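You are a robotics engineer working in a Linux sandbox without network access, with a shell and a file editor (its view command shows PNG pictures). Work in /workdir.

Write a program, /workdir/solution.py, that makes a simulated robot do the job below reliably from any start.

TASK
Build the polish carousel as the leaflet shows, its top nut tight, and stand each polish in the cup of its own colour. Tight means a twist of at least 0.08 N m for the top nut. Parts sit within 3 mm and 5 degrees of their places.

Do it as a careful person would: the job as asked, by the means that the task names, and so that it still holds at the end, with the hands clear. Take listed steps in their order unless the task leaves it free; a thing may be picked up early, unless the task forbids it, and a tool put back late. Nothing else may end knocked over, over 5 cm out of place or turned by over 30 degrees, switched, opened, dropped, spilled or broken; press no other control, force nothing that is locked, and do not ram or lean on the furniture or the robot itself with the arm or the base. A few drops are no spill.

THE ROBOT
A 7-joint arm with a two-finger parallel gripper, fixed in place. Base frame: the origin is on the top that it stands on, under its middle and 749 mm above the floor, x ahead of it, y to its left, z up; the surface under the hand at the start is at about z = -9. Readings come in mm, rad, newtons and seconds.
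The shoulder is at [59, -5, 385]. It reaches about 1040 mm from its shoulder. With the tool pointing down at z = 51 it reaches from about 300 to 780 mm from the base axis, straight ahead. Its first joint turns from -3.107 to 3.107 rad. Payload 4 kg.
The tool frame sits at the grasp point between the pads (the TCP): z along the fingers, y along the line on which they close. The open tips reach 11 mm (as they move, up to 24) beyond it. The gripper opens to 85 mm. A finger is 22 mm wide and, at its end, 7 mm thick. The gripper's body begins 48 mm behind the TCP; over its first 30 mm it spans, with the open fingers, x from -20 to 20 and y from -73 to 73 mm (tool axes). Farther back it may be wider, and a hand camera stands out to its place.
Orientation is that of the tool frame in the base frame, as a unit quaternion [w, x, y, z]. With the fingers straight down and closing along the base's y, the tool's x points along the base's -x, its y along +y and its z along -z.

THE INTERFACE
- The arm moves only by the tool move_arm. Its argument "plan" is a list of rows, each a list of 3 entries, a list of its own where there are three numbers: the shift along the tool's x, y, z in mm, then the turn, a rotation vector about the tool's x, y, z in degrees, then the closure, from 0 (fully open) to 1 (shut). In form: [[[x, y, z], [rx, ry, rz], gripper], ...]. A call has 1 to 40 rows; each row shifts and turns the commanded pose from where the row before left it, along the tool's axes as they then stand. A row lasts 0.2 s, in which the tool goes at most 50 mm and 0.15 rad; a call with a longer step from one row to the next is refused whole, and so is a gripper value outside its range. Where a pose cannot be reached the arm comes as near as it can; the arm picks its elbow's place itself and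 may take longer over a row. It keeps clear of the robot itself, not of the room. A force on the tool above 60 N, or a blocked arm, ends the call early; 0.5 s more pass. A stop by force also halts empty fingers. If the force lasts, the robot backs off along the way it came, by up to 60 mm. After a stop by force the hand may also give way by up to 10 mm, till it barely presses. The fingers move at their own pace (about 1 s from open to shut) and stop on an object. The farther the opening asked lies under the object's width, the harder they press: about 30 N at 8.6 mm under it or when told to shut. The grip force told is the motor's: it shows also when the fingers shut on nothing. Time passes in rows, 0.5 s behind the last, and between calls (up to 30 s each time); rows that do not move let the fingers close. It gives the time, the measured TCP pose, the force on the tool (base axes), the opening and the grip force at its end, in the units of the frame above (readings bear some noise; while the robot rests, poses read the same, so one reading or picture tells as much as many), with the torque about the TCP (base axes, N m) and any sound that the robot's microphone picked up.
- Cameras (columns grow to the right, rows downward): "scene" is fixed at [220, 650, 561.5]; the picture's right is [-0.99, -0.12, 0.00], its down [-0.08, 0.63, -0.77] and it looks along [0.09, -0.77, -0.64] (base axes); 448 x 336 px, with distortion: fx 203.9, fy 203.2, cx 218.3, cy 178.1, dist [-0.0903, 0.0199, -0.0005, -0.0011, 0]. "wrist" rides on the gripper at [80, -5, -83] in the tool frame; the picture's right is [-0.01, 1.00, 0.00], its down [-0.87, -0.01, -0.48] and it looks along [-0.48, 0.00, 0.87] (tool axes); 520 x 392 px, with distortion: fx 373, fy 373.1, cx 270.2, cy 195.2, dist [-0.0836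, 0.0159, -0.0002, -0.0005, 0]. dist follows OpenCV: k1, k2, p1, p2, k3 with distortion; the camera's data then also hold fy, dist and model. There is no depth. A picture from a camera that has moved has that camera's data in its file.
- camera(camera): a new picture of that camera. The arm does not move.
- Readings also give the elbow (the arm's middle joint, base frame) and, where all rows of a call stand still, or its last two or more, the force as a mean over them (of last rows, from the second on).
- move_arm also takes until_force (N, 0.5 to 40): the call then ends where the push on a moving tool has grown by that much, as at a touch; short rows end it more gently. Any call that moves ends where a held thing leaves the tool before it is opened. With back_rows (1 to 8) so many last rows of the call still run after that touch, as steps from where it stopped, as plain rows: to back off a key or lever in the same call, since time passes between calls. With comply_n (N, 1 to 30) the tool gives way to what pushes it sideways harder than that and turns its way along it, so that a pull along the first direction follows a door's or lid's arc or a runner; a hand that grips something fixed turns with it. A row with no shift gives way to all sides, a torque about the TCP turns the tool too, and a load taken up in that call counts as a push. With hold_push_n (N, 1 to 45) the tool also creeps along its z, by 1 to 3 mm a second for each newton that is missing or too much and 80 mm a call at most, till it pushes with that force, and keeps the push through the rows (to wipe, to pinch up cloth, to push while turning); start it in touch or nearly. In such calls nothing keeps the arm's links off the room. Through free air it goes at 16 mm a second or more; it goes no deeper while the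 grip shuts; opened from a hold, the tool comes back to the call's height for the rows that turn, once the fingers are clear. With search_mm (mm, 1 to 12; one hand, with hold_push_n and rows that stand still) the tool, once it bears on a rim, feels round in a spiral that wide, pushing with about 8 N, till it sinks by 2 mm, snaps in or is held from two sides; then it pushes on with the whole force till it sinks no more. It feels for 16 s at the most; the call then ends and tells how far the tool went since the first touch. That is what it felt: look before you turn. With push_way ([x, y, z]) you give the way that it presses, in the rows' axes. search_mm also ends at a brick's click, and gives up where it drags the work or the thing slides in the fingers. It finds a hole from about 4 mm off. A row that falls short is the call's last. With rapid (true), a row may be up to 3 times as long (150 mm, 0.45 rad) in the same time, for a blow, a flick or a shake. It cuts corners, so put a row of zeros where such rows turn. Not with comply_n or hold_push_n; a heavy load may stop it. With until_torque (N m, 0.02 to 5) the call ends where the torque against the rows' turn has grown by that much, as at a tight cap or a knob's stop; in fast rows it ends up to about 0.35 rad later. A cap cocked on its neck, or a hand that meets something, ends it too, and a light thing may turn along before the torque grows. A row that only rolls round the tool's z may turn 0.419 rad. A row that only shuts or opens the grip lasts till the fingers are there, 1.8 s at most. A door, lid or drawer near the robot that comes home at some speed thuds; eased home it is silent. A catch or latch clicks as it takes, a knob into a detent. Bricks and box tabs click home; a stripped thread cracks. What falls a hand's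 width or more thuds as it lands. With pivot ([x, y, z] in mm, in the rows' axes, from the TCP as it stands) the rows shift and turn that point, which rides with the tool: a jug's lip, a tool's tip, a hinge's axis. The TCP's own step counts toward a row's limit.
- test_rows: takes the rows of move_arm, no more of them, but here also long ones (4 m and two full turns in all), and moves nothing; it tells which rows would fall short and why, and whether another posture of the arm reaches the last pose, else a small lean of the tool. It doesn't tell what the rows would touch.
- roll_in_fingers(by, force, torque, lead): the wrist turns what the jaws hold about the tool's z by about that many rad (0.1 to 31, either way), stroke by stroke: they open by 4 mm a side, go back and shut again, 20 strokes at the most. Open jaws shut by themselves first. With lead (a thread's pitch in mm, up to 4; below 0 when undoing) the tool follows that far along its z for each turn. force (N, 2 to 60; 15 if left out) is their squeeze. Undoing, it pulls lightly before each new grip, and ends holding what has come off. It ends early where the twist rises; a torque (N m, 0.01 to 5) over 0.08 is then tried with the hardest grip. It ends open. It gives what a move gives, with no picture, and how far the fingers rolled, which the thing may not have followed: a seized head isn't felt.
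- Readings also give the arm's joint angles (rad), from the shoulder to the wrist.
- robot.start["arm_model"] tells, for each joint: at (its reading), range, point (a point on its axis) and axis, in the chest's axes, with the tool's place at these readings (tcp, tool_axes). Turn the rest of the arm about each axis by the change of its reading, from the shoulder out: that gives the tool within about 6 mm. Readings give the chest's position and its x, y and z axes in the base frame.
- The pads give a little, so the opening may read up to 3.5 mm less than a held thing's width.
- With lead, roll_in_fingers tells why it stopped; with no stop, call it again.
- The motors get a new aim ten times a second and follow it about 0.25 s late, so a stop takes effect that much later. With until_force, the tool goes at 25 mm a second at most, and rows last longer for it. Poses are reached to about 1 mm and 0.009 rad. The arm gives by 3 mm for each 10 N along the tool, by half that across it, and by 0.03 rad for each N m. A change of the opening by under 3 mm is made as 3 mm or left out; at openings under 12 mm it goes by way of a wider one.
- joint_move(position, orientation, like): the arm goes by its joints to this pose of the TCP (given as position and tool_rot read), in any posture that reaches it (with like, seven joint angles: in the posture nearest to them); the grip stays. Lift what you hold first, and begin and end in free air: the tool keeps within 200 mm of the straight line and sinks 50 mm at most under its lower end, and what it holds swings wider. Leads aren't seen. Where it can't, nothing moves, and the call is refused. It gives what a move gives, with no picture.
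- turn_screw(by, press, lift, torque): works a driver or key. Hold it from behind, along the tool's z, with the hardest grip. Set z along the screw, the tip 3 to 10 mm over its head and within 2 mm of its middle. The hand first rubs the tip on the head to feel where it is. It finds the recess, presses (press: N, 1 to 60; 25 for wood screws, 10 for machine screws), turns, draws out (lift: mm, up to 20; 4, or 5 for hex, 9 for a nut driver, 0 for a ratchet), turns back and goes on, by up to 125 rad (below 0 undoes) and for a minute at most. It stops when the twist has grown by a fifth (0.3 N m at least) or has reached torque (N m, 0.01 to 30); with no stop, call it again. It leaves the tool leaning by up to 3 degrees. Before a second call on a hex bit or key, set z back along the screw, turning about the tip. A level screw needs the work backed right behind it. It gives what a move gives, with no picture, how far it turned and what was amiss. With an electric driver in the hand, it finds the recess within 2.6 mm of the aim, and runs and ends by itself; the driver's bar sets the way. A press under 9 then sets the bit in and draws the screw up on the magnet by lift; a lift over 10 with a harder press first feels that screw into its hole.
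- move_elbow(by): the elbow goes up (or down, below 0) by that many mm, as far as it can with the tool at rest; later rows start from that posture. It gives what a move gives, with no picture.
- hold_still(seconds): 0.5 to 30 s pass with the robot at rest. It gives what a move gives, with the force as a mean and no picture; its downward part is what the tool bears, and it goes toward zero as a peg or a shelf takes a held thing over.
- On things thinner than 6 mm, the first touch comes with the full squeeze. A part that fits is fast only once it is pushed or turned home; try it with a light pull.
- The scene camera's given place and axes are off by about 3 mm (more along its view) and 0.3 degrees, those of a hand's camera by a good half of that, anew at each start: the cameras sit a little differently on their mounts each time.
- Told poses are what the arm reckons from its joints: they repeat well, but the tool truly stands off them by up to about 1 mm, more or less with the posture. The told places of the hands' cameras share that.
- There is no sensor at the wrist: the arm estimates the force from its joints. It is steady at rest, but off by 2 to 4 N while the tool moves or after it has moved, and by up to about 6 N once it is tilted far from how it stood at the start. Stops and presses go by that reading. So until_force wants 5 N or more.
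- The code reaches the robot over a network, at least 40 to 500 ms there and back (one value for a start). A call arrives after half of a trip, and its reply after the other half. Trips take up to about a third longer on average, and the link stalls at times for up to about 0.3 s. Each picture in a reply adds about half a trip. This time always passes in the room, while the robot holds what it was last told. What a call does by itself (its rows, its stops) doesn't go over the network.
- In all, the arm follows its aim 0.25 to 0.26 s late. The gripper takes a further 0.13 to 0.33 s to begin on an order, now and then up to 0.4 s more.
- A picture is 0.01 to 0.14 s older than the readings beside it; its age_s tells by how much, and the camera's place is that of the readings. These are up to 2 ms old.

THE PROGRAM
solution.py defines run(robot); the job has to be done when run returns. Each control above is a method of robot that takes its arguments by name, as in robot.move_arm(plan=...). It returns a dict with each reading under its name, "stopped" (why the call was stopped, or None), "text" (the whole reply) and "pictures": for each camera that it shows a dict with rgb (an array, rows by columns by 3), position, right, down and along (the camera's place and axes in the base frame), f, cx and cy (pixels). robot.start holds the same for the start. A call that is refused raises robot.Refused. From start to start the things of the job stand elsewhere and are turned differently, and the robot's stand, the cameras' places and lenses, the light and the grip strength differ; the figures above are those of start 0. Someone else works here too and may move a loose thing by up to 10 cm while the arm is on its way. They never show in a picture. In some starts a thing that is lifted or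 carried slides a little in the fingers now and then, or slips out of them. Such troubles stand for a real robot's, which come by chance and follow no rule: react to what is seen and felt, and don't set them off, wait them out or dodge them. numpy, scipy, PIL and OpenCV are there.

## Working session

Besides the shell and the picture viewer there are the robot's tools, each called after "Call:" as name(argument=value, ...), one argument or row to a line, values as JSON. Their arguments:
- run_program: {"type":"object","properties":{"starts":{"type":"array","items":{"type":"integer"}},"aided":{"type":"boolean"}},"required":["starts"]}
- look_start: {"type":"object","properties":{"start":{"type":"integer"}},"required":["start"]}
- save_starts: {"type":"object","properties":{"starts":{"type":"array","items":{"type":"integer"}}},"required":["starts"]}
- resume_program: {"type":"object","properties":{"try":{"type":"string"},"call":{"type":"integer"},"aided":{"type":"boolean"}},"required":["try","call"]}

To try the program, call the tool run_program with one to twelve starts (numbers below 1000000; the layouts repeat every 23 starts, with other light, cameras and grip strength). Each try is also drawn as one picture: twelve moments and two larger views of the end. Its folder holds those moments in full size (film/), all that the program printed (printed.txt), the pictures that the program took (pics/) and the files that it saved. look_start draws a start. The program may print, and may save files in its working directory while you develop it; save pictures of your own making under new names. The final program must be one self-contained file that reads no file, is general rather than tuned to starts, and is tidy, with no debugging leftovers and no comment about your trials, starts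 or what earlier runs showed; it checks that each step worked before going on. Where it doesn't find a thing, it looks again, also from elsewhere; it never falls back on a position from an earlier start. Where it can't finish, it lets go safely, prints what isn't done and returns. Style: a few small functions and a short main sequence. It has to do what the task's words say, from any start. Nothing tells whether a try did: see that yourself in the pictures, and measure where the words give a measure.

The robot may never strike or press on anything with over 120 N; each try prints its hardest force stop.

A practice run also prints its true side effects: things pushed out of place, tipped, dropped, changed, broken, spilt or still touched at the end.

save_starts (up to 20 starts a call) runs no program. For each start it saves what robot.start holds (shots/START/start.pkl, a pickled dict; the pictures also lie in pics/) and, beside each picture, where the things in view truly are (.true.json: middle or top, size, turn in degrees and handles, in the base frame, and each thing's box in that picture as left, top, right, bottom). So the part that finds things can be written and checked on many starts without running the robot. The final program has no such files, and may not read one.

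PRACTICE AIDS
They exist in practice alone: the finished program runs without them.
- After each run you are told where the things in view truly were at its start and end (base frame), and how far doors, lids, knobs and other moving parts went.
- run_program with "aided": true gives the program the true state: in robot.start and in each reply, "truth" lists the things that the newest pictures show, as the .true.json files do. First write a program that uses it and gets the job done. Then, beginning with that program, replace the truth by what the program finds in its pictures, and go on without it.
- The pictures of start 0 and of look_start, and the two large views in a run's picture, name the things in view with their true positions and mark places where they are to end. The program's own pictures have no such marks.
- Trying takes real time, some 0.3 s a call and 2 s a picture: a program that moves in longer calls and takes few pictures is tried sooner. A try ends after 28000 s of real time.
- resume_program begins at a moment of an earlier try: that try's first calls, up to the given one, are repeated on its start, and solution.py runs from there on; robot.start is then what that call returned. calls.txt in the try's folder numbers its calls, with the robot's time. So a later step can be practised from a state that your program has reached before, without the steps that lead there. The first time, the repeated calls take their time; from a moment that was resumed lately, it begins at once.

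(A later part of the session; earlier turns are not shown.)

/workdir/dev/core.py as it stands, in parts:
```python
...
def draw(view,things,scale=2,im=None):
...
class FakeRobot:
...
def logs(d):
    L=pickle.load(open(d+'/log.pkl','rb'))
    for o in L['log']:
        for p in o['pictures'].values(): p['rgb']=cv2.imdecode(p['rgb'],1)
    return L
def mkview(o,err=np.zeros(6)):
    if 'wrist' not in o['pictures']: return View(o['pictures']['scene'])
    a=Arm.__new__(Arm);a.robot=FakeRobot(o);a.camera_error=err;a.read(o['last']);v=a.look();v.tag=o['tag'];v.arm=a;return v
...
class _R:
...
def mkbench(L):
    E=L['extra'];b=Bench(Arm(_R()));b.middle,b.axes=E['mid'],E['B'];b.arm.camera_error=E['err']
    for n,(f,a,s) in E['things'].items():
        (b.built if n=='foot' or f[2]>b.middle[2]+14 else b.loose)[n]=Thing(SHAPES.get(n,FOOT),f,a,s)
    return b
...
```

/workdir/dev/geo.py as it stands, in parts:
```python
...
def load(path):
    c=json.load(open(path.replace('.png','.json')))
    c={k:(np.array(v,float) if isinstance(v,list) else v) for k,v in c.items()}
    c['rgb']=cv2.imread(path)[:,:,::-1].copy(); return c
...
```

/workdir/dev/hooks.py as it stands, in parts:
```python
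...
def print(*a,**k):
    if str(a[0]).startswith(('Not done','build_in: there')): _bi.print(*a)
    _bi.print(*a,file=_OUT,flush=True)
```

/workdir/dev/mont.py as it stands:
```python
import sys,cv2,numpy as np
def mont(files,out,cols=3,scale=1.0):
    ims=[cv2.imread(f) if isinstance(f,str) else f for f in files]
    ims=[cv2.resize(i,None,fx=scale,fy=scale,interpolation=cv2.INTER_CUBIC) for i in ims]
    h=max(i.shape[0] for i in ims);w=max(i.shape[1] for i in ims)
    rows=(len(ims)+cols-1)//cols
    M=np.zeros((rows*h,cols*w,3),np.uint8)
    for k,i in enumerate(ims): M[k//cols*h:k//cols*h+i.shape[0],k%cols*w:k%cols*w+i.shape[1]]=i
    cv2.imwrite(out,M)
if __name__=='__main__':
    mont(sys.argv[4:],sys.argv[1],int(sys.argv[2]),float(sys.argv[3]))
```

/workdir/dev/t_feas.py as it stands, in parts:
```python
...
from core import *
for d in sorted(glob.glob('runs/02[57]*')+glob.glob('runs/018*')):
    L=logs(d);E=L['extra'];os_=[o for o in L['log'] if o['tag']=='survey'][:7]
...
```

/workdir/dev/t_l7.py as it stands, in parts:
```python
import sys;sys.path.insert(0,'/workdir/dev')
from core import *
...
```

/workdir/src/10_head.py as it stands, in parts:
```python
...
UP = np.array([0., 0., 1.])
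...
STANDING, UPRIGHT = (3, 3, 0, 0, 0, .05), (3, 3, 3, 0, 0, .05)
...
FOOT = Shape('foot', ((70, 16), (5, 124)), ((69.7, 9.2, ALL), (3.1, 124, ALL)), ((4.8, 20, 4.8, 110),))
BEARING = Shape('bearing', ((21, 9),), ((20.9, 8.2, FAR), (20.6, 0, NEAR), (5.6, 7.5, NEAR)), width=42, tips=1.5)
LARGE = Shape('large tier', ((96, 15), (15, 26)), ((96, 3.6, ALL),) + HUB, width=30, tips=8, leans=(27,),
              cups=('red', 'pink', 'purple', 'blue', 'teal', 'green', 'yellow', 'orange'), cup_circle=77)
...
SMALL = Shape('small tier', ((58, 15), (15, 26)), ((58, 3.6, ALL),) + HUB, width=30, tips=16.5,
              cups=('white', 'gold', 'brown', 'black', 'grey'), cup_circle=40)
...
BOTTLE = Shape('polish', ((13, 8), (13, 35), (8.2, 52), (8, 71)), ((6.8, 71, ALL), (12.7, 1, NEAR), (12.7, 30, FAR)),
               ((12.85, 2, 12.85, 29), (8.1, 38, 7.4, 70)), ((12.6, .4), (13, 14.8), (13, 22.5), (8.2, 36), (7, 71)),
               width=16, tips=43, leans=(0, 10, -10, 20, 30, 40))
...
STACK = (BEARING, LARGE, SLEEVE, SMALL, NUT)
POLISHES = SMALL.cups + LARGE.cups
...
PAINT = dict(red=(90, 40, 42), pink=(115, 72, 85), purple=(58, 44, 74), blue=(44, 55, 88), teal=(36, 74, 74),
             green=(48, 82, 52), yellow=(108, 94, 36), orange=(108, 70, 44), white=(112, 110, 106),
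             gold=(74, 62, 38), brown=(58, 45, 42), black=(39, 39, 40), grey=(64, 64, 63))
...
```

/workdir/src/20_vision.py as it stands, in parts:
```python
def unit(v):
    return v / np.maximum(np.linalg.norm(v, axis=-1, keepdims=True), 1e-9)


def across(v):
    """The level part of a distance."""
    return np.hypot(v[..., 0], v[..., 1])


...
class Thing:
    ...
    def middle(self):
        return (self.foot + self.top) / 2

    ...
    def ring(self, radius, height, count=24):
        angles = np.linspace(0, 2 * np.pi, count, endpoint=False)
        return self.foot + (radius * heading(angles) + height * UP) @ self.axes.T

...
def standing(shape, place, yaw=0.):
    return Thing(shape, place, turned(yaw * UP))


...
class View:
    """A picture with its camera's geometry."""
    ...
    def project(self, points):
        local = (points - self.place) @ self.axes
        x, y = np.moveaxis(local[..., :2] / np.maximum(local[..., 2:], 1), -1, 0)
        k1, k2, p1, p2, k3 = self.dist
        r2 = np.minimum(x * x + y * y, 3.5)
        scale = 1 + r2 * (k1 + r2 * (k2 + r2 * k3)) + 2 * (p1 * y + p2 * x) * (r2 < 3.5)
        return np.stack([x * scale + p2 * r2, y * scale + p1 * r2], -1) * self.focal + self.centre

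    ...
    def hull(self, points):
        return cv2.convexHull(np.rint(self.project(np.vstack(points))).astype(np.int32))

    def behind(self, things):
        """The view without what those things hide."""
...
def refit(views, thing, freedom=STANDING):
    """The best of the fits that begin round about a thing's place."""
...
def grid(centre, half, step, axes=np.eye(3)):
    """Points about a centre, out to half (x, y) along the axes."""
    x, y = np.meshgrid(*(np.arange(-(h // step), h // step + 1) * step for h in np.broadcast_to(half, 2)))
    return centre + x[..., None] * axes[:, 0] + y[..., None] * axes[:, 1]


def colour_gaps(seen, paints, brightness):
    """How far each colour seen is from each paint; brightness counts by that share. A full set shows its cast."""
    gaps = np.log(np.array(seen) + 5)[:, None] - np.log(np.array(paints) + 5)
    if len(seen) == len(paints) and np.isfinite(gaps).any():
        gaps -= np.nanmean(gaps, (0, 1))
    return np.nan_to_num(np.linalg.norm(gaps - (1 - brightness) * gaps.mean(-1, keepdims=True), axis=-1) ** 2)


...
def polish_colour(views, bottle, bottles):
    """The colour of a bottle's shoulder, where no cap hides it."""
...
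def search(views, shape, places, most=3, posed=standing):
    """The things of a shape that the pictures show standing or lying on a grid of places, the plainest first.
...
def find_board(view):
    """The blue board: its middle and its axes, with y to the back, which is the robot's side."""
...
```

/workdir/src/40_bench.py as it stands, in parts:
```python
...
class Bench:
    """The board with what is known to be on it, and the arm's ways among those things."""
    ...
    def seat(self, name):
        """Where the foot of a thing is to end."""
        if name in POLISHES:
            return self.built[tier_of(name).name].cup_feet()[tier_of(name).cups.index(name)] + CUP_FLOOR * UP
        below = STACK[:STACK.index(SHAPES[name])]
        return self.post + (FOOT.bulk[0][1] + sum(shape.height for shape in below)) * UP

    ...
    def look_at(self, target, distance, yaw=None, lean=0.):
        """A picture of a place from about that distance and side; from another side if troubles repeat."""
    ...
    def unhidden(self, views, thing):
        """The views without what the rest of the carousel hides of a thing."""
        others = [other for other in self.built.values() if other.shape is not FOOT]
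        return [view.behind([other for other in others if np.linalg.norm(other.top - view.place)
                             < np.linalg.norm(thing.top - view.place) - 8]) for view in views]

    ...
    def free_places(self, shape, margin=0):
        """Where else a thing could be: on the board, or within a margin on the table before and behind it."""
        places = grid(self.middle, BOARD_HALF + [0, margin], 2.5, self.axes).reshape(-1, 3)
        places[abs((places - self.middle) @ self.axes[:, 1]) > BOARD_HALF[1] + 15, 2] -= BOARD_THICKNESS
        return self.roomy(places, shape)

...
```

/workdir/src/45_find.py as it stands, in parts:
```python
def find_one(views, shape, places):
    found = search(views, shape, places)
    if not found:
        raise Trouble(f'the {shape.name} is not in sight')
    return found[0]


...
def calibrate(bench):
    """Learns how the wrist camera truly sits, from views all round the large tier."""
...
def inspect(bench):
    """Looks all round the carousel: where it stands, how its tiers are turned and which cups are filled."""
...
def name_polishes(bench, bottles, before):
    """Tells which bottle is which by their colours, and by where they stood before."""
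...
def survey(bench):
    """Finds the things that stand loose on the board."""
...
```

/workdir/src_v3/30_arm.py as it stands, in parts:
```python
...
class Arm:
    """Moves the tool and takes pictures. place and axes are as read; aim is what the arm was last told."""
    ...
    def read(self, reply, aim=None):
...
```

View /workdir/tmp/a.png

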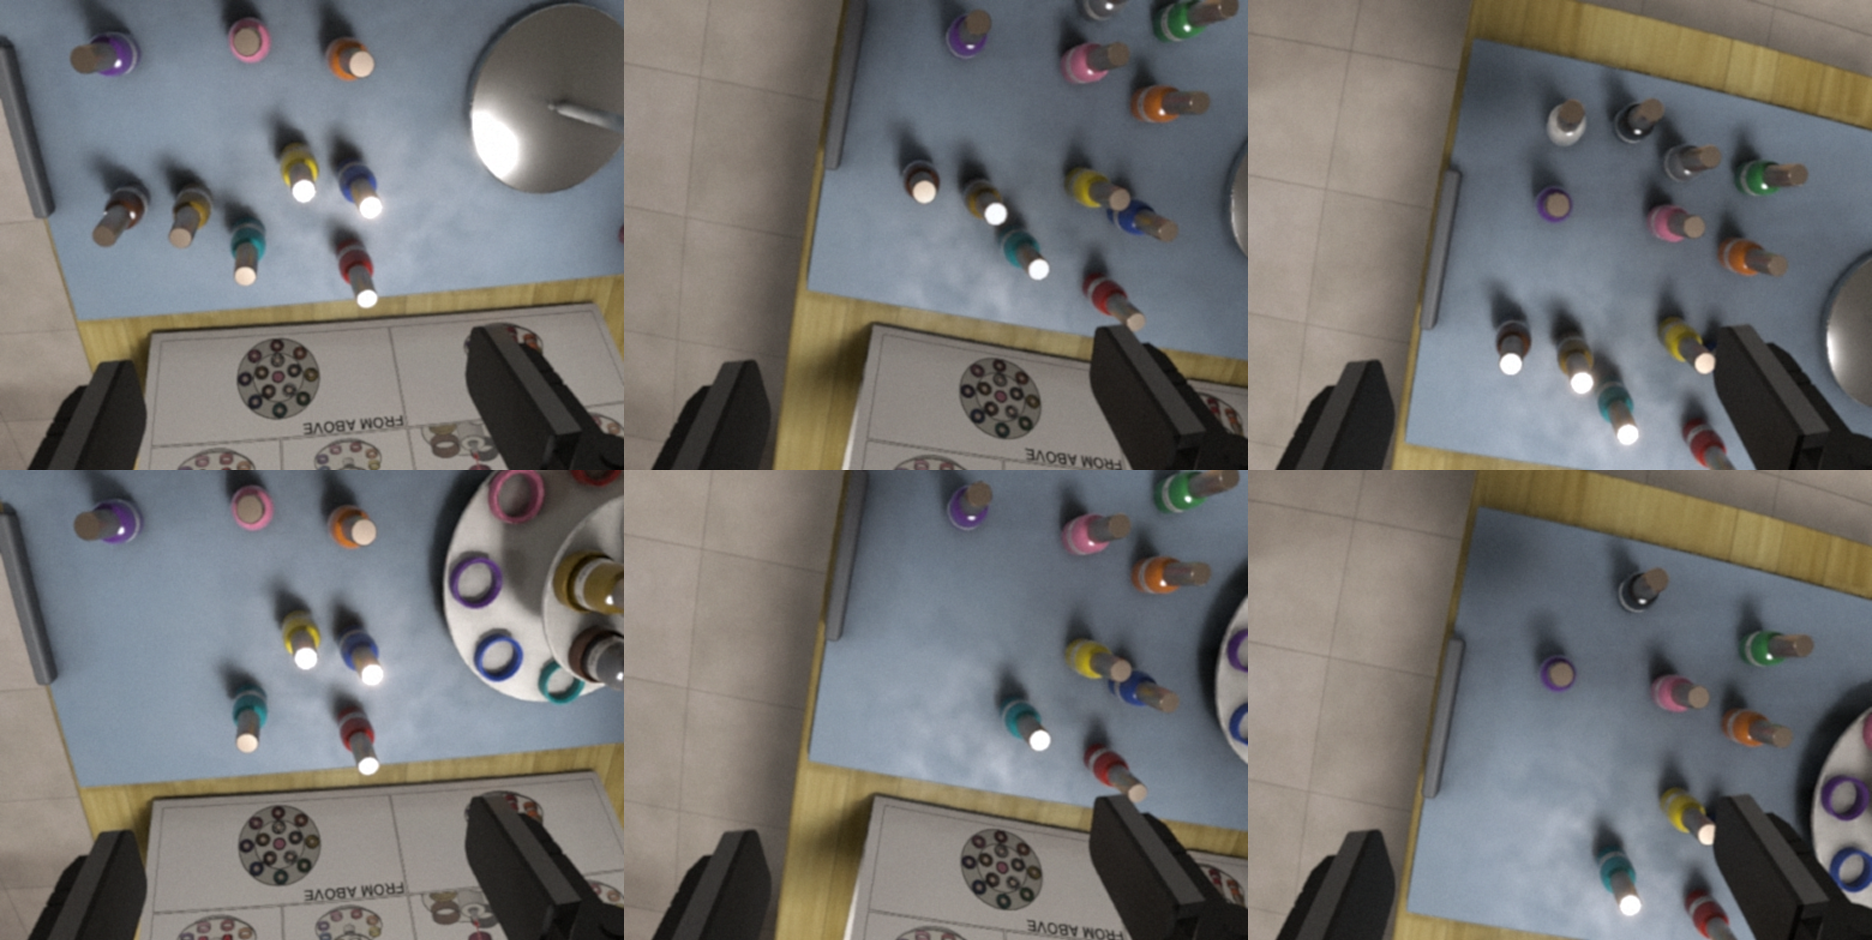

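```bash
cd /workdir && cat >> dev/core.py <<'E'
class Replay:
    """views of a clean run from its pics folder"""
    def __init__(s,d):
        s.F=sorted(glob.glob(d+'/pics/*.png'),key=lambda f:int(f.split('/')[-1].split('_')[0]))[2:];s.C=[int(l.split()[0]) for l in open(d+'/calls.txt') if 'camera' in l]
        s.arm=Arm(_R());v=View(load(d+'/pics/000_wrist.png'));s.mount=np.diag([-1.,1,-1])@v.axes
    def view(s,i,opening=85):
        p=load(s.F[i]);v=View(p);a=s.arm;a.axes=v.axes@s.mount.T;a.place=v.place-a.axes@a.eye;a.opening=opening;a.robot=FakeRobot({'pictures':{'wrist':p}});return a.look()
    def bench(s,z=None):
        b=Bench(s.arm);b.middle,b.axes=find_board(View(load(s.F[0])));vs=[s.view(1)]
        foot=refit(vs,find_one(vs,FOOT,grid(b.middle+7*UP,130,2)),UPRIGHT)
        if z is not None: foot.foot[2]=z
        b.middle[2]=foot.foot[2];b.built['foot']=foot;s.i=1
        def look(*a): s.i+=1;return s.view(s.i)
        b.look_at=look;calibrate(b);return b
E
cat > tmp/f.py <<'E'
import sys;sys.path.insert(0,'/workdir/dev')
from core import *
R=Replay('runs/032_start126');b=R.bench(4.4);print(b.arm.camera_error)
T=dict(red=(307,473),orange=(455,499),yellow=(380,523),green=(515,507),teal=(320,555),blue=(373,481),purple=(445,647),pink=(460,561),white=(501,657),grey=(505,567),black=(519,611),brown=(342,642),gold=(345,596))
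R.i=R.C.index(40)-1;survey(b);B=[t for t in b.loose.values() if t.shape is BOTTLE]
for n,t in b.loose.items():
    k=min(T,key=lambda k:across(t.foot-(*T[k],0)));print(n,t.foot,round(t.score,2),k,round(across(t.foot-(*T[k],0)),1),polish_colour(b.views,t,B) if t in B else '',PAINT.get(k))
loose=b.loose;b.loose={n:t for n,t in loose.items() if t.shape.radius>20}
for t in search(b.views,BOTTLE,b.free_places(BOTTLE),30): k=min(T,key=lambda k:across(t.foot-(*T[k],0)));print(t.foot,round(t.score,2),k,round(across(t.foot-(*T[k],0)),1))
mont([draw(v,loose.values(),1.2) for v in b.views[3:]],'tmp/a.png',2,1)
E
python tmp/f.py
```

```text
[-2.3  -0.83 -0.78  0.   -0.    0.  ]
large tier [433.4   65.64   4.4 ] 0.56 blue 419.7  (44, 55, 88)
small tier [553.71 194.74   4.4 ] 0.57 green 314.7  (48, 82, 52)
bearing [584.66  28.96   4.4 ] 0.71 green 483.1  (48, 82, 52)
top nut [343.16 219.34   4.4 ] 0.67 red 256.2  (90, 40, 42)
sleeve [610.24  67.13   4.4 ] 0.61 green 450.1  (48, 82, 52)
red [307.44 473.08   4.4 ] 0.56 red 0.4 [77.08 40.88 42.93] (90, 40, 42)
yellow [380.38 523.26   4.4 ] 0.55 yellow 0.5 [108.62  96.71  42.93] (108, 94, 36)
black [342.53 642.61   4.4 ] 0.53 brown 0.8 [51.29 42.7  41.24] (58, 45, 42)
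white [501.16 657.35   4.4 ] 0.52 white 0.4 [153.76 150.93 148.16] (112, 110, 106)
teal [320.3  555.53   4.4 ] 0.52 teal 0.6 [41.27 69.35 72.57] (36, 74, 74)
gold [344.59 596.12   4.4 ] 0.51 gold 0.4 [65.17 59.09 45.05] (74, 62, 38)
pink [460.38 561.73   4.4 ] 0.48 pink 0.8 [128.93  79.03  97.08] (115, 72, 85)
blue [372.94 481.1    4.4 ] 0.48 blue 0.1 [43.52 51.45 78.28] (44, 55, 88)
orange [455.51 498.83   4.4 ] 0.47 orange 0.5 [109.38  68.15  41.92] (108, 70, 44)
green [515.49 506.78   4.4 ] 0.47 green 0.5 [47.06 87.25 57.8 ] (48, 82, 52)
purple [444.98 647.06   4.4 ] 0.44 purple 0.1 [72.57 51.69 98.07] (58, 44, 74)
grey [623.71 195.99   4.4 ] 0.42 green 329.5 [111.38 123.35 135.81] (48, 82, 52)
brown [505.42 567.07   4.4 ] 0.42 grey 0.4 [72.1  71.51 74.79] (64, 64, 63)
[307.44 473.08   4.4 ] 0.56 red 0.4
[380.38 523.26   4.4 ] 0.55 yellow 0.5
[342.53 642.61   4.4 ] 0.53 brown 0.8
[501.16 657.35   4.4 ] 0.52 white 0.4
[320.3  555.53   4.4 ] 0.52 teal 0.6
[344.59 596.12   4.4 ] 0.51 gold 0.4
[460.38 561.73   4.4 ] 0.48 pink 0.8
[372.94 481.1    4.4 ] 0.48 blue 0.1
[455.51 498.83   4.4 ] 0.47 orange 0.5
[515.49 506.78   4.4 ] 0.47 green 0.5
[444.98 647.06   4.4 ] 0.44 purple 0.1
[623.71 195.99   4.4 ] 0.42 green 329.5
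[505.42 567.07   4.4 ] 0.42 grey 0.4
[519.54 611.67   4.4 ] 0.4 black 0.9
```

View /workdir/tmp/a.png

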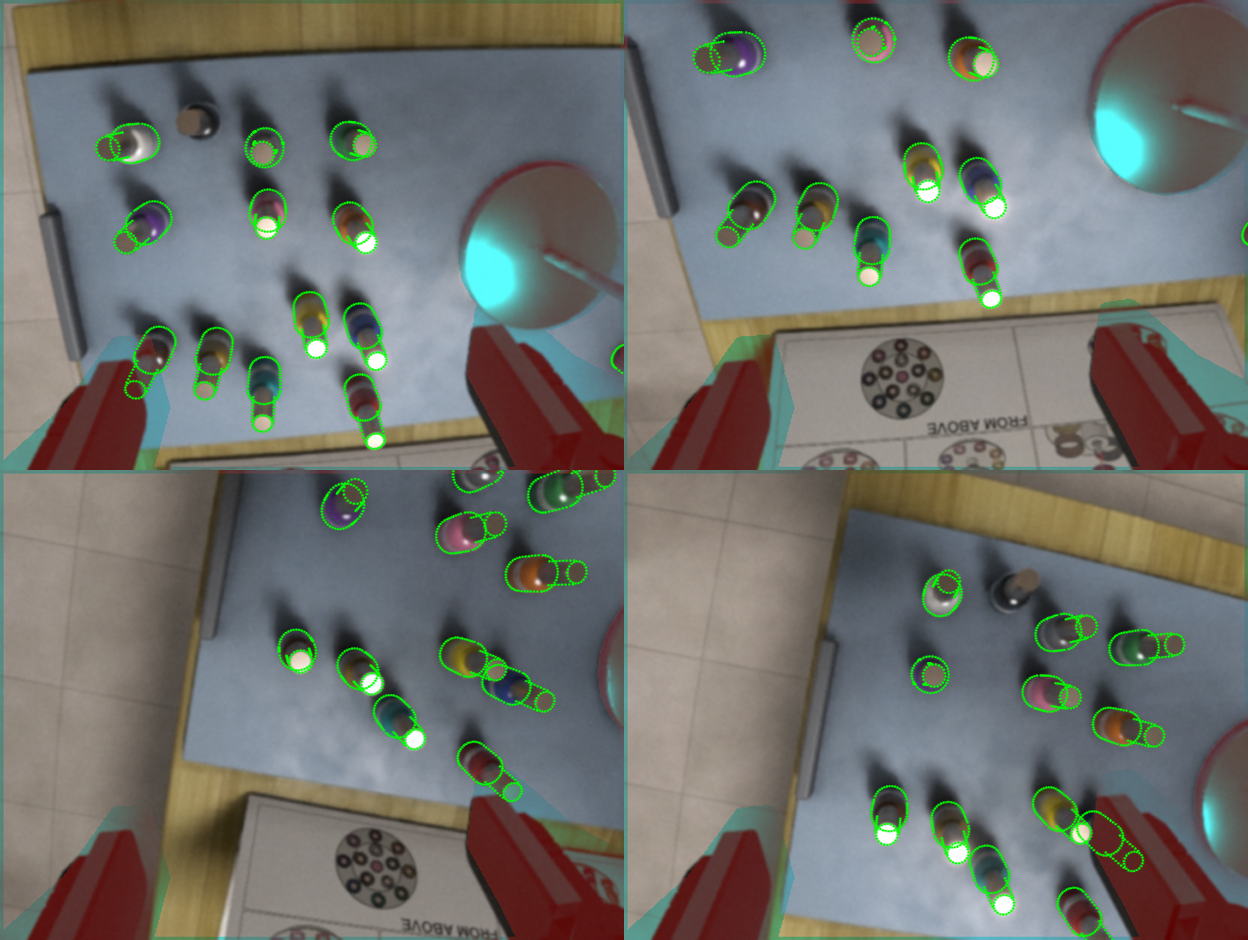

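```bash
cd /workdir && cat > dev/t_ph.py <<'E'
import sys;sys.path.insert(0,'/workdir/dev')
from core import *
D=sorted(glob.glob('runs/02[57]*')+glob.glob('runs/018*')+['runs/031_start119']+glob.glob('runs/032*'))[int(sys.argv[1])::2]
def margin(g):
    i,j=linear_sum_assignment(g);c=g[i,j].sum();o=[]
    for a,b in zip(i,j):
        h=g.copy();h[a,b]=9;o.append((h[linear_sum_assignment(h)].sum()-c,POLISHES[b]))
    return min(o)
for d in D:
    if '032' in d:
        R=Replay(d);b=R.bench({'120':3.6,'121':5.7,'122':6.6,'123':4.4,'124':9.8,'126':4.4}[d[-3:]]);R.i=8
    else:
        L=logs(d);E=L['extra'];os_=[o for o in L['log'] if o['tag']=='survey'][:7]
        b=mkbench(L);b.built={'foot':b.built['foot']};b.loose={};it=iter(os_);b.look_at=lambda *a:mkview(next(it),E['err'])
    vs=[b.look_at().behind(b.built.values()) for _ in range(7)]
    for s in (LARGE,SMALL,BEARING): b.loose[s.name]=search(vs,s,b.free_places(s))[0]
    out=[]
    for views in (vs,[v.behind(b.loose.values()) for v in vs]):
        f=search(views,replace(BOTTLE,least=.1),b.free_places(BOTTLE),30)
        real=[t for t in f if (t.foot-b.middle)@b.axes[:,0]>90][:13];ph=[t for t in f if t not in real]
        out.append(f'real {real[-1].score:.2f} {real[-2].score:.2f} false '+' '.join(f'{t.score:.2f}' for t in ph[:2]))
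    m=margin(colour_gaps([polish_colour(vs,t,real) for t in real],[PAINT[n] for n in POLISHES],.5))
    print(d[-3:],' | '.join(out),f'colour margin {m[0]:.3f} {m[1]}',flush=True)
E
(python dev/t_ph.py 0 > tmp/o1.txt 2>&1 & python dev/t_ph.py 1 > tmp/o2.txt 2>&1; wait); cat tmp/o1.txt tmp/o2.txt
for r in runs/025* runs/027* runs/031*; do awk '/^== /{t=$2} t=="take"&&/refit polish/{split($4,a,"=");print a[2]}' $r/trace.txt; done | sort -n | head -12 | tr '\n' ' '
```

```text
105 real 0.42 0.44 false 0.34 0.27 | real 0.42 0.44 false 0.34 0.27 colour margin 0.119 brown
107 real 0.49 0.50 false 0.42 0.27 | real 0.49 0.50 false 0.42 0.27 colour margin 0.147 gold
109 real 0.44 0.45 false 0.37 0.31 | real 0.44 0.45 false 0.37 0.26 colour margin 0.152 gold
111 real 0.47 0.48 false 0.41 0.23 | real 0.47 0.48 false 0.42 0.23 colour margin 0.087 gold
113 real 0.47 0.50 false 0.37 0.25 | real 0.47 0.50 false 0.37 0.21 colour margin 0.154 black
115 real 0.46 0.49 false 0.42 0.22 | real 0.46 0.49 false 0.42 0.22 colour margin 0.182 gold
117 real 0.47 0.47 false 0.34 0.28 | real 0.47 0.47 false 0.34 0.28 colour margin 0.153 black
103 real 0.44 0.45 false 0.39 0.21 | real 0.44 0.45 false 0.38 0.21 colour margin 0.169 gold
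119 real 0.56 0.58 false 0.34 0.28 | real 0.56 0.58 false 0.34 0.26 colour margin 0.129 brown
121 real 0.45 0.50 false 0.36 0.25 | real 0.45 0.50 false 0.36 0.25 colour margin 0.157 black
123 real 0.44 0.48 false 0.36 0.27 | real 0.44 0.48 false 0.36 0.27 colour margin 0.117 black
126 real 0.40 0.42 false 0.42 0.32 | real 0.40 0.42 false 0.30 0.29 colour margin 0.131 brown
106 real 0.50 0.50 false 0.35 0.27 | real 0.50 0.50 false 0.35 0.27 colour margin 0.135 gold
108 real 0.47 0.50 false 0.40 0.22 | real 0.47 0.50 false 0.40 0.22 colour margin 0.124 brown
110 real 0.40 0.42 false 0.30 0.21 | real 0.40 0.42 false 0.31 0.21 colour margin 0.079 orange
112 real 0.45 0.48 false 0.39 0.32 | real 0.45 0.48 false 0.39 0.32 colour margin 0.090 gold
114 real 0.46 0.47 false 0.35 0.26 | real 0.46 0.47 false 0.38 0.26 colour margin 0.131 brown
116 real 0.47 0.53 false 0.34 0.25 | real 0.47 0.53 false 0.34 0.25 colour margin 0.080 gold
118 real 0.46 0.48 false 0.34 0.20 | real 0.46 0.48 false 0.34 0.20 colour margin 0.085 gold
104 real 0.44 0.47 false 0.41 0.28 | real 0.44 0.47 false 0.41 0.28 colour margin 0.041 gold
120 real 0.46 0.46 false 0.36 0.30 | real 0.46 0.46 false 0.36 0.30 colour margin 0.114 black
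122 real 0.48 0.48 false 0.32 0.25 | real 0.48 0.48 false 0.32 0.25 colour margin 0.127 gold
124 real 0.49 0.50 false 0.34 0.32 | real 0.49 0.50 false 0.34 0.32 colour margin 0.053 gold
0.32 0.35 0.38 0.38 0.38 0.39 0.40 0.41 0.41 0.42 0.42 0.42 
```

```bash
cd /workdir && cat > dev/t_col0.py <<'E'
import sys;sys.path.insert(0,'/workdir/dev')
from core import *
D=sorted(glob.glob('runs/02[57]*')+glob.glob('runs/018*')+['runs/031_start119']+glob.glob('runs/032*'))[int(sys.argv[1])::2]
def slim(v):
    v=copy(v);v.rgb=v.rgb.astype(np.float16);del v.tone,v.edges;return v
for d in D:
    if '032' in d:
        R=Replay(d);b=R.bench({'120':3.6,'121':5.7,'122':6.6,'123':4.4,'124':9.8,'126':4.4}[d[-3:]]);R.i=8;last=[R.view(i) for i in(-3,-2,-1)]
    else:
        L=logs(d);E=L['extra'];os_=[o for o in L['log'] if o['tag']=='survey'][:7]
        b=mkbench(L);full=len(b.built)==19;b.built={'foot':b.built['foot']};b.loose={};it=iter(os_);b.look_at=lambda *a:mkview(next(it),E['err'])
        last=[mkview(o,E['err']) for o in L['log'] if o['tag']=='inspect'][-3:] if full else None
    vs=[b.look_at().behind(b.built.values()) for _ in range(7)]
    f=search(vs,BOTTLE,b.free_places(BOTTLE),40);real=[t for t in f if (t.foot-b.middle)@b.axes[:,0]>90][:13]
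    b.views=vs;name_polishes(b,real,{});loose=b.loose;b.loose={};built=None
    if last:
        for s in STACK: b.built[s.name]=standing(s,b.seat(s.name))
        it=iter(last);b.look_at=lambda *a:next(it);b.rise=lambda:0;b.arm.grip=lambda w:0;inspect(b);built=b.built;print(d,len(built),flush=True)
    pickle.dump(dict(views=[slim(v) for v in vs],loose=loose,last=last and [slim(v) for v in last],built=built),open(f'tmp/col_{d[-3:]}.pkl','wb'))
E
(python dev/t_col0.py 0 > tmp/o1.txt 2>&1 & python dev/t_col0.py 1 > tmp/o2.txt 2>&1; wait); cat tmp/o1.txt tmp/o2.txt | sed 's/runs.*start//' | tr '\n' ';'
cat > tmp/f.py <<'E'
import sys;sys.path.insert(0,'/workdir/dev')
from core import *
ims=[]
for k in ('104','124','110','116'):
    D=pickle.load(open(f'tmp/col_{k}.pkl','rb'));B=list(D['loose'].values())
    print(k,{n:polish_colour(D['views'],D['loose'][n],B).round().astype(int).tolist() for n in('gold','yellow','orange','brown','black','grey')})
    for n in('gold','yellow','orange','brown'):
        t=D['loose'][n];vs=sorted(D['views'],key=lambda v:np.linalg.norm(v.project(t.middle)-v.centre))[:3]
        for v in vs: ims.append(cv2.getRectSubPix(v.rgb.astype(np.uint8)[...,::-1].copy(),(64,64),tuple(v.project(t.middle))))
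mont(ims,'tmp/a.png',12,2)
E
python tmp/f.py
```

```text
111 19;113 19;117 19;103 19;119 19;121 19;123 19;126 19;114 19;116 19;118 19;104 19;120 19;122 19;124 19;104 {'gold': [99, 76, 42], 'yellow': [174, 140, 39], 'orange': [110, 66, 52], 'brown': [62, 44, 40], 'black': [38, 41, 44], 'grey': [65, 69, 74]}
124 {'gold': [98, 71, 32], 'yellow': [112, 87, 28], 'orange': [108, 58, 32], 'brown': [55, 39, 34], 'black': [36, 35, 34], 'grey': [61, 58, 55]}
110 {'gold': [66, 61, 39], 'yellow': [104, 99, 31], 'orange': [126, 71, 24], 'brown': [60, 50, 40], 'black': [38, 41, 41], 'grey': [56, 60, 59]}
116 {'gold': [79, 56, 27], 'yellow': [100, 78, 27], 'orange': [97, 53, 33], 'brown': [48, 35, 31], 'black': [36, 34, 31], 'grey': [52, 49, 50]}
```

View /workdir/tmp/a.png

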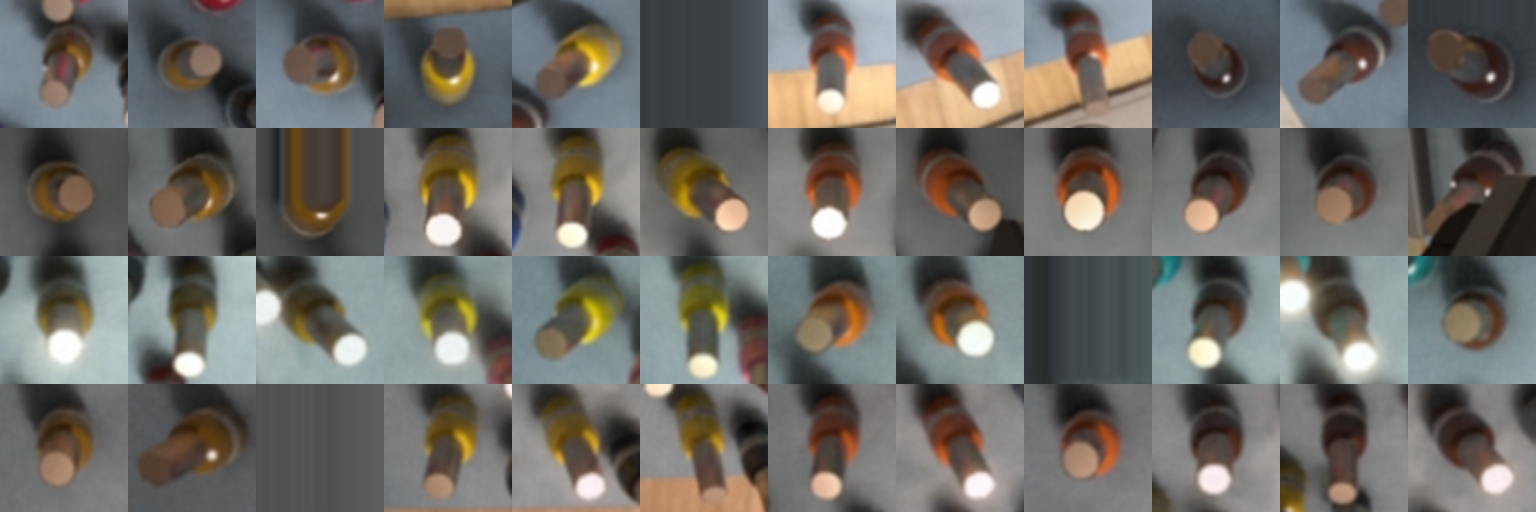

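```bash
cd /workdir && cat > dev/t_col1.py <<'E'
import sys;sys.path.insert(0,'/workdir/dev')
from core import *
import itertools
def pix(views,bottle,bottles,h0=23,h1=30):
    pixels=[]
    for view in views:
        mask=cv2.fillConvexPoly(np.zeros_like(view.free),view.hull([bottle.ring(11.5,h0),bottle.ring(11.5,h1)]),1)
        for o in bottles: cv2.fillConvexPoly(mask,view.hull([o.ring(9,37),o.ring(9,71)]),0)
        pixels.append(view.rgb[mask&view.free>0].astype(float))
    return np.vstack(pixels)
PX={};SX={}
for f in sorted(glob.glob('tmp/col_*.pkl')):
    D=pickle.load(open(f,'rb'));B=list(D['loose'].values());k=f[8:11]
    PX[k]=[pix(D['views'],D['loose'][n],B) for n in POLISHES]
    if D['built']:
        b=Bench(None);b.built=D['built'];B=[b.built[n] for n in POLISHES]
        SX[k]=[pix(b.unhidden(D['last'],t),t,B) for t in B]
pickle.dump((PX,SX),open('tmp/px.pkl','wb'))
print('fewest seated pixels',sorted(len(p) for s in SX.values() for p in s)[:5],'loose',sorted(len(p) for s in PX.values() for p in s)[:5])
E
python dev/t_col1.py; cat > dev/t_col2.py <<'E'
import sys;sys.path.insert(0,'/workdir/dev')
from core import *
PX,SX=pickle.load(open('tmp/px.pkl','rb'))
def gaps(seen,paints,br,base):
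    g=np.log(seen+5)[:,None]-np.log(paints+5);g-=g.mean((0,1));u=unit(1-base/(paints+5))
    return ((g-(1-br)*(g*u).sum(-1,keepdims=True)*u)**2).sum(-1)
def zs(C,P,br,base):
    M=[]
    for c in C:
        g=gaps(c,P,br,base);d=np.diag(g);M.append(g+g.T-d-d[:,None])
    M=np.array(M);z=M.mean(0)/(M.std(0)+1e-9);r=M.min(0)/(np.median(M,0)+1e-9)
    o=sorted((r[i,j],z[i,j],POLISHES[i]+'/'+POLISHES[j]) for i in range(13) for j in range(i))[:3]
    return ' '.join(f'{n} r{a:.2f} z{b:.1f}' for a,b,n in o)
for q in (50,70,85):
    C=np.array([[np.percentile(p,q,0) for p in s] for s in PX.values()]);P=np.exp(np.log(C+5).mean(0))-5
    for br,base in ((.5,0),(.25,0),(.5,30),(.3,30),(.15,30)): print(q,br,base,zs(C,P,br,base))
    print(dict(zip(POLISHES,P.round().astype(int).tolist())))
E
python dev/t_col2.py
```

```text
fewest seated pixels [200, 211, 215, 225, 232] loose [389, 403, 419, 427, 435]
50 0.5 0 orange/gold r0.13 z2.3 red/brown r0.43 z3.4 yellow/gold r0.48 z3.0
50 0.25 0 orange/gold r0.10 z2.3 red/brown r0.47 z3.5 brown/gold r0.52 z2.5
50 0.5 30 orange/gold r0.24 z2.6 yellow/gold r0.49 z2.9 red/brown r0.51 z3.4
50 0.3 30 orange/gold r0.27 z2.6 orange/brown r0.40 z2.8 teal/black r0.47 z4.1
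50 0.15 30 orange/brown r0.16 z2.1 orange/gold r0.30 z2.5 teal/black r0.35 z3.2
{'white': [115, 111, 105], 'gold': [74, 61, 37], 'brown': [52, 40, 36], 'black': [34, 35, 36], 'grey': [59, 60, 61], 'red': [85, 36, 38], 'pink': [113, 66, 81], 'purple': [58, 42, 74], 'blue': [38, 49, 80], 'teal': [34, 76, 75], 'green': [41, 73, 46], 'yellow': [114, 98, 34], 'orange': [110, 64, 37]}
70 0.5 0 red/brown r0.40 z3.7 orange/red r0.46 z5.8 orange/gold r0.49 z3.7
70 0.25 0 orange/gold r0.44 z3.8 red/brown r0.45 z3.8 black/brown r0.53 z5.2
70 0.5 30 red/brown r0.48 z3.7 grey/white r0.50 z4.8 orange/red r0.51 z5.8
70 0.3 30 orange/gold r0.45 z4.2 grey/white r0.53 z4.8 black/brown r0.56 z4.9
70 0.15 30 orange/gold r0.40 z4.0 brown/gold r0.43 z3.4 teal/black r0.49 z4.1
{'white': [145, 140, 132], 'gold': [90, 73, 44], 'brown': [62, 46, 43], 'black': [39, 40, 42], 'grey': [71, 72, 72], 'red': [104, 42, 45], 'pink': [138, 80, 98], 'purple': [70, 49, 90], 'blue': [45, 59, 99], 'teal': [40, 94, 92], 'green': [48, 87, 53], 'yellow': [137, 118, 42], 'orange': [140, 79, 44]}
85 0.5 0 red/brown r0.47 z4.5 black/brown r0.49 z4.8 yellow/gold r0.57 z4.5
85 0.25 0 red/brown r0.51 z4.7 black/brown r0.59 z5.5 blue/purple r0.64 z6.1
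85 0.5 30 red/brown r0.48 z4.5 black/brown r0.50 z4.9 blue/purple r0.55 z5.7
85 0.3 30 red/brown r0.55 z4.6 blue/purple r0.57 z5.7 black/brown r0.61 z5.5
85 0.15 30 teal/black r0.57 z5.3 blue/purple r0.57 z5.6 red/brown r0.59 z4.5
{'white': [177, 171, 161], 'gold': [110, 88, 52], 'brown': [74, 56, 52], 'black': [46, 48, 50], 'grey': [87, 87, 87], 'red': [125, 51, 54], 'pink': [165, 97, 118], 'purple': [83, 59, 108], 'blue': [54, 70, 120], 'teal': [49, 112, 110], 'green': [57, 105, 63], 'yellow': [167, 144, 52], 'orange': [167, 95, 55]}
```

```bash
cd /workdir && cat > tmp/f.py <<'E'
exec(open('dev/t_col2.py').read().split('for q in')[0])
for q in (85,90):
    C=np.array([[np.percentile(p,q,0) for p in s] for s in PX.values()]);P=np.exp(np.log(C+5).mean(0))-5
    print(q,'loose',zs(C,P,.35,0))
    S={k:np.array([np.percentile(p,q,0) for p in s]) for k,s in SX.items()}
    for br in (.5,.35,.25):
        print(q,br,'seated',zs([c for k,c in S.items() if k!='126'],P,br,0))
        for k,c in S.items():
            for nm,PP in (('nominal',P),('own',C[list(PX).index(k)])):
                g=gaps(c,PP,br,0);i,j=linear_sum_assignment(g)
                if (i!=j).any(): print('   ',k,nm,[(POLISHES[a],POLISHES[b]) for a,b in zip(i,j) if a!=b],round(g.trace()-g[i,j].sum(),2))
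E
python tmp/f.py; cat dev/t_spun.py
```

```text
85 loose red/brown r0.48 z4.6 black/brown r0.55 z5.3 yellow/gold r0.61 z4.6
85 0.5 seated red/brown r0.37 z2.4 grey/black r0.41 z3.4 green/grey r0.50 z3.2
    126 nominal [('brown', 'grey'), ('grey', 'teal'), ('pink', 'brown'), ('teal', 'pink')] 0.72
    126 own [('brown', 'grey'), ('grey', 'teal'), ('pink', 'brown'), ('teal', 'pink')] 0.51
85 0.35 seated red/brown r0.38 z3.3 grey/black r0.40 z3.3 black/brown r0.57 z2.8
    126 nominal [('brown', 'black'), ('black', 'brown'), ('grey', 'teal'), ('teal', 'grey')] 0.71
    126 own [('brown', 'black'), ('black', 'brown'), ('grey', 'teal'), ('teal', 'grey')] 0.5
85 0.25 seated grey/black r0.38 z3.1 red/brown r0.39 z3.7 yellow/gold r0.54 z5.8
    126 nominal [('brown', 'black'), ('black', 'brown'), ('grey', 'teal'), ('teal', 'grey')] 0.73
    126 own [('brown', 'black'), ('black', 'brown'), ('grey', 'teal'), ('teal', 'grey')] 0.53
90 loose red/brown r0.59 z5.1 black/brown r0.61 z5.0 yellow/gold r0.63 z5.2
90 0.5 seated grey/black r0.37 z2.8 black/brown r0.37 z2.5 red/brown r0.43 z2.8
    126 nominal [('brown', 'grey'), ('grey', 'teal'), ('pink', 'brown'), ('teal', 'pink')] 0.63
    126 own [('brown', 'grey'), ('grey', 'teal'), ('pink', 'brown'), ('teal', 'pink')] 0.47
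90 0.35 seated grey/black r0.36 z2.7 teal/grey r0.46 z3.9 black/brown r0.48 z2.6
    126 nominal [('brown', 'black'), ('black', 'brown'), ('grey', 'teal'), ('teal', 'grey')] 0.57
    126 own [('brown', 'black'), ('black', 'brown'), ('grey', 'teal'), ('teal', 'grey')] 0.42
90 0.25 seated grey/black r0.35 z2.6 yellow/gold r0.44 z5.6 teal/grey r0.46 z4.0
    126 nominal [('brown', 'black'), ('black', 'brown'), ('grey', 'teal'), ('teal', 'grey')] 0.59
    126 own [('brown', 'black'), ('black', 'brown'), ('grey', 'teal'), ('teal', 'grey')] 0.45
import sys;sys.path.insert(0,'/workdir/dev')
from core import *
import core
M=[]
def spun2(views, tier):
    count = len(tier.shape.cups)
    angles = np.arange(count * 45) * 2 * np.pi / (count * 45)
    scores = match(views, CUP, tier.foot + tier.shape.cup_circle * heading(angles))
    angles = angles[scores.reshape(count, -1).sum(0).argmax()::45]
    colours = []
    for foot in tier.foot + tier.shape.cup_circle * heading(angles):
        pixels = np.vstack([view.colours(Thing(CUP, foot, np.eye(3)).ring(15.2, 10)) for view in views])
        colours.append(np.percentile(pixels, 35, 0) if len(pixels) > 8 else np.full(3, np.nan))
    gaps = colour_gaps(colours, tier.shape.cups, .4)
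    c=np.array([np.roll(gaps, -i, 0).trace() for i in range(count)])
    return np.degrees(wrapped(angles[c.argmin()]-bearing_of(tier.axes[:,0]))),*np.sort(c)[:2]
for d in sys.argv[1:]:
    L=logs(d);lg=L['log'];E=L['extra'];ins=[o for o in lg if o['tag']=='inspect'];tr={};seen=set()
    for k in range(0,len(ins),3):
        tr={t['name']:t for o in ins[k:k+3] for t in o['truth']}
        T=[t for t in true_things(tr).values() if t.foot[2]>E['mid'][2]+14]
        if len(T) in seen or len(T)<4: continue
        seen.add(len(T));vs=[mkview(o,E['err']) for o in ins[k:k+3]]
        print(d[-3:],len(T),[np.array(spun2([v.behind([x for x in T if x.foot[2]>t.foot[2]+20]) for v in vs],t)) for t in T if t.shape.cups])
```

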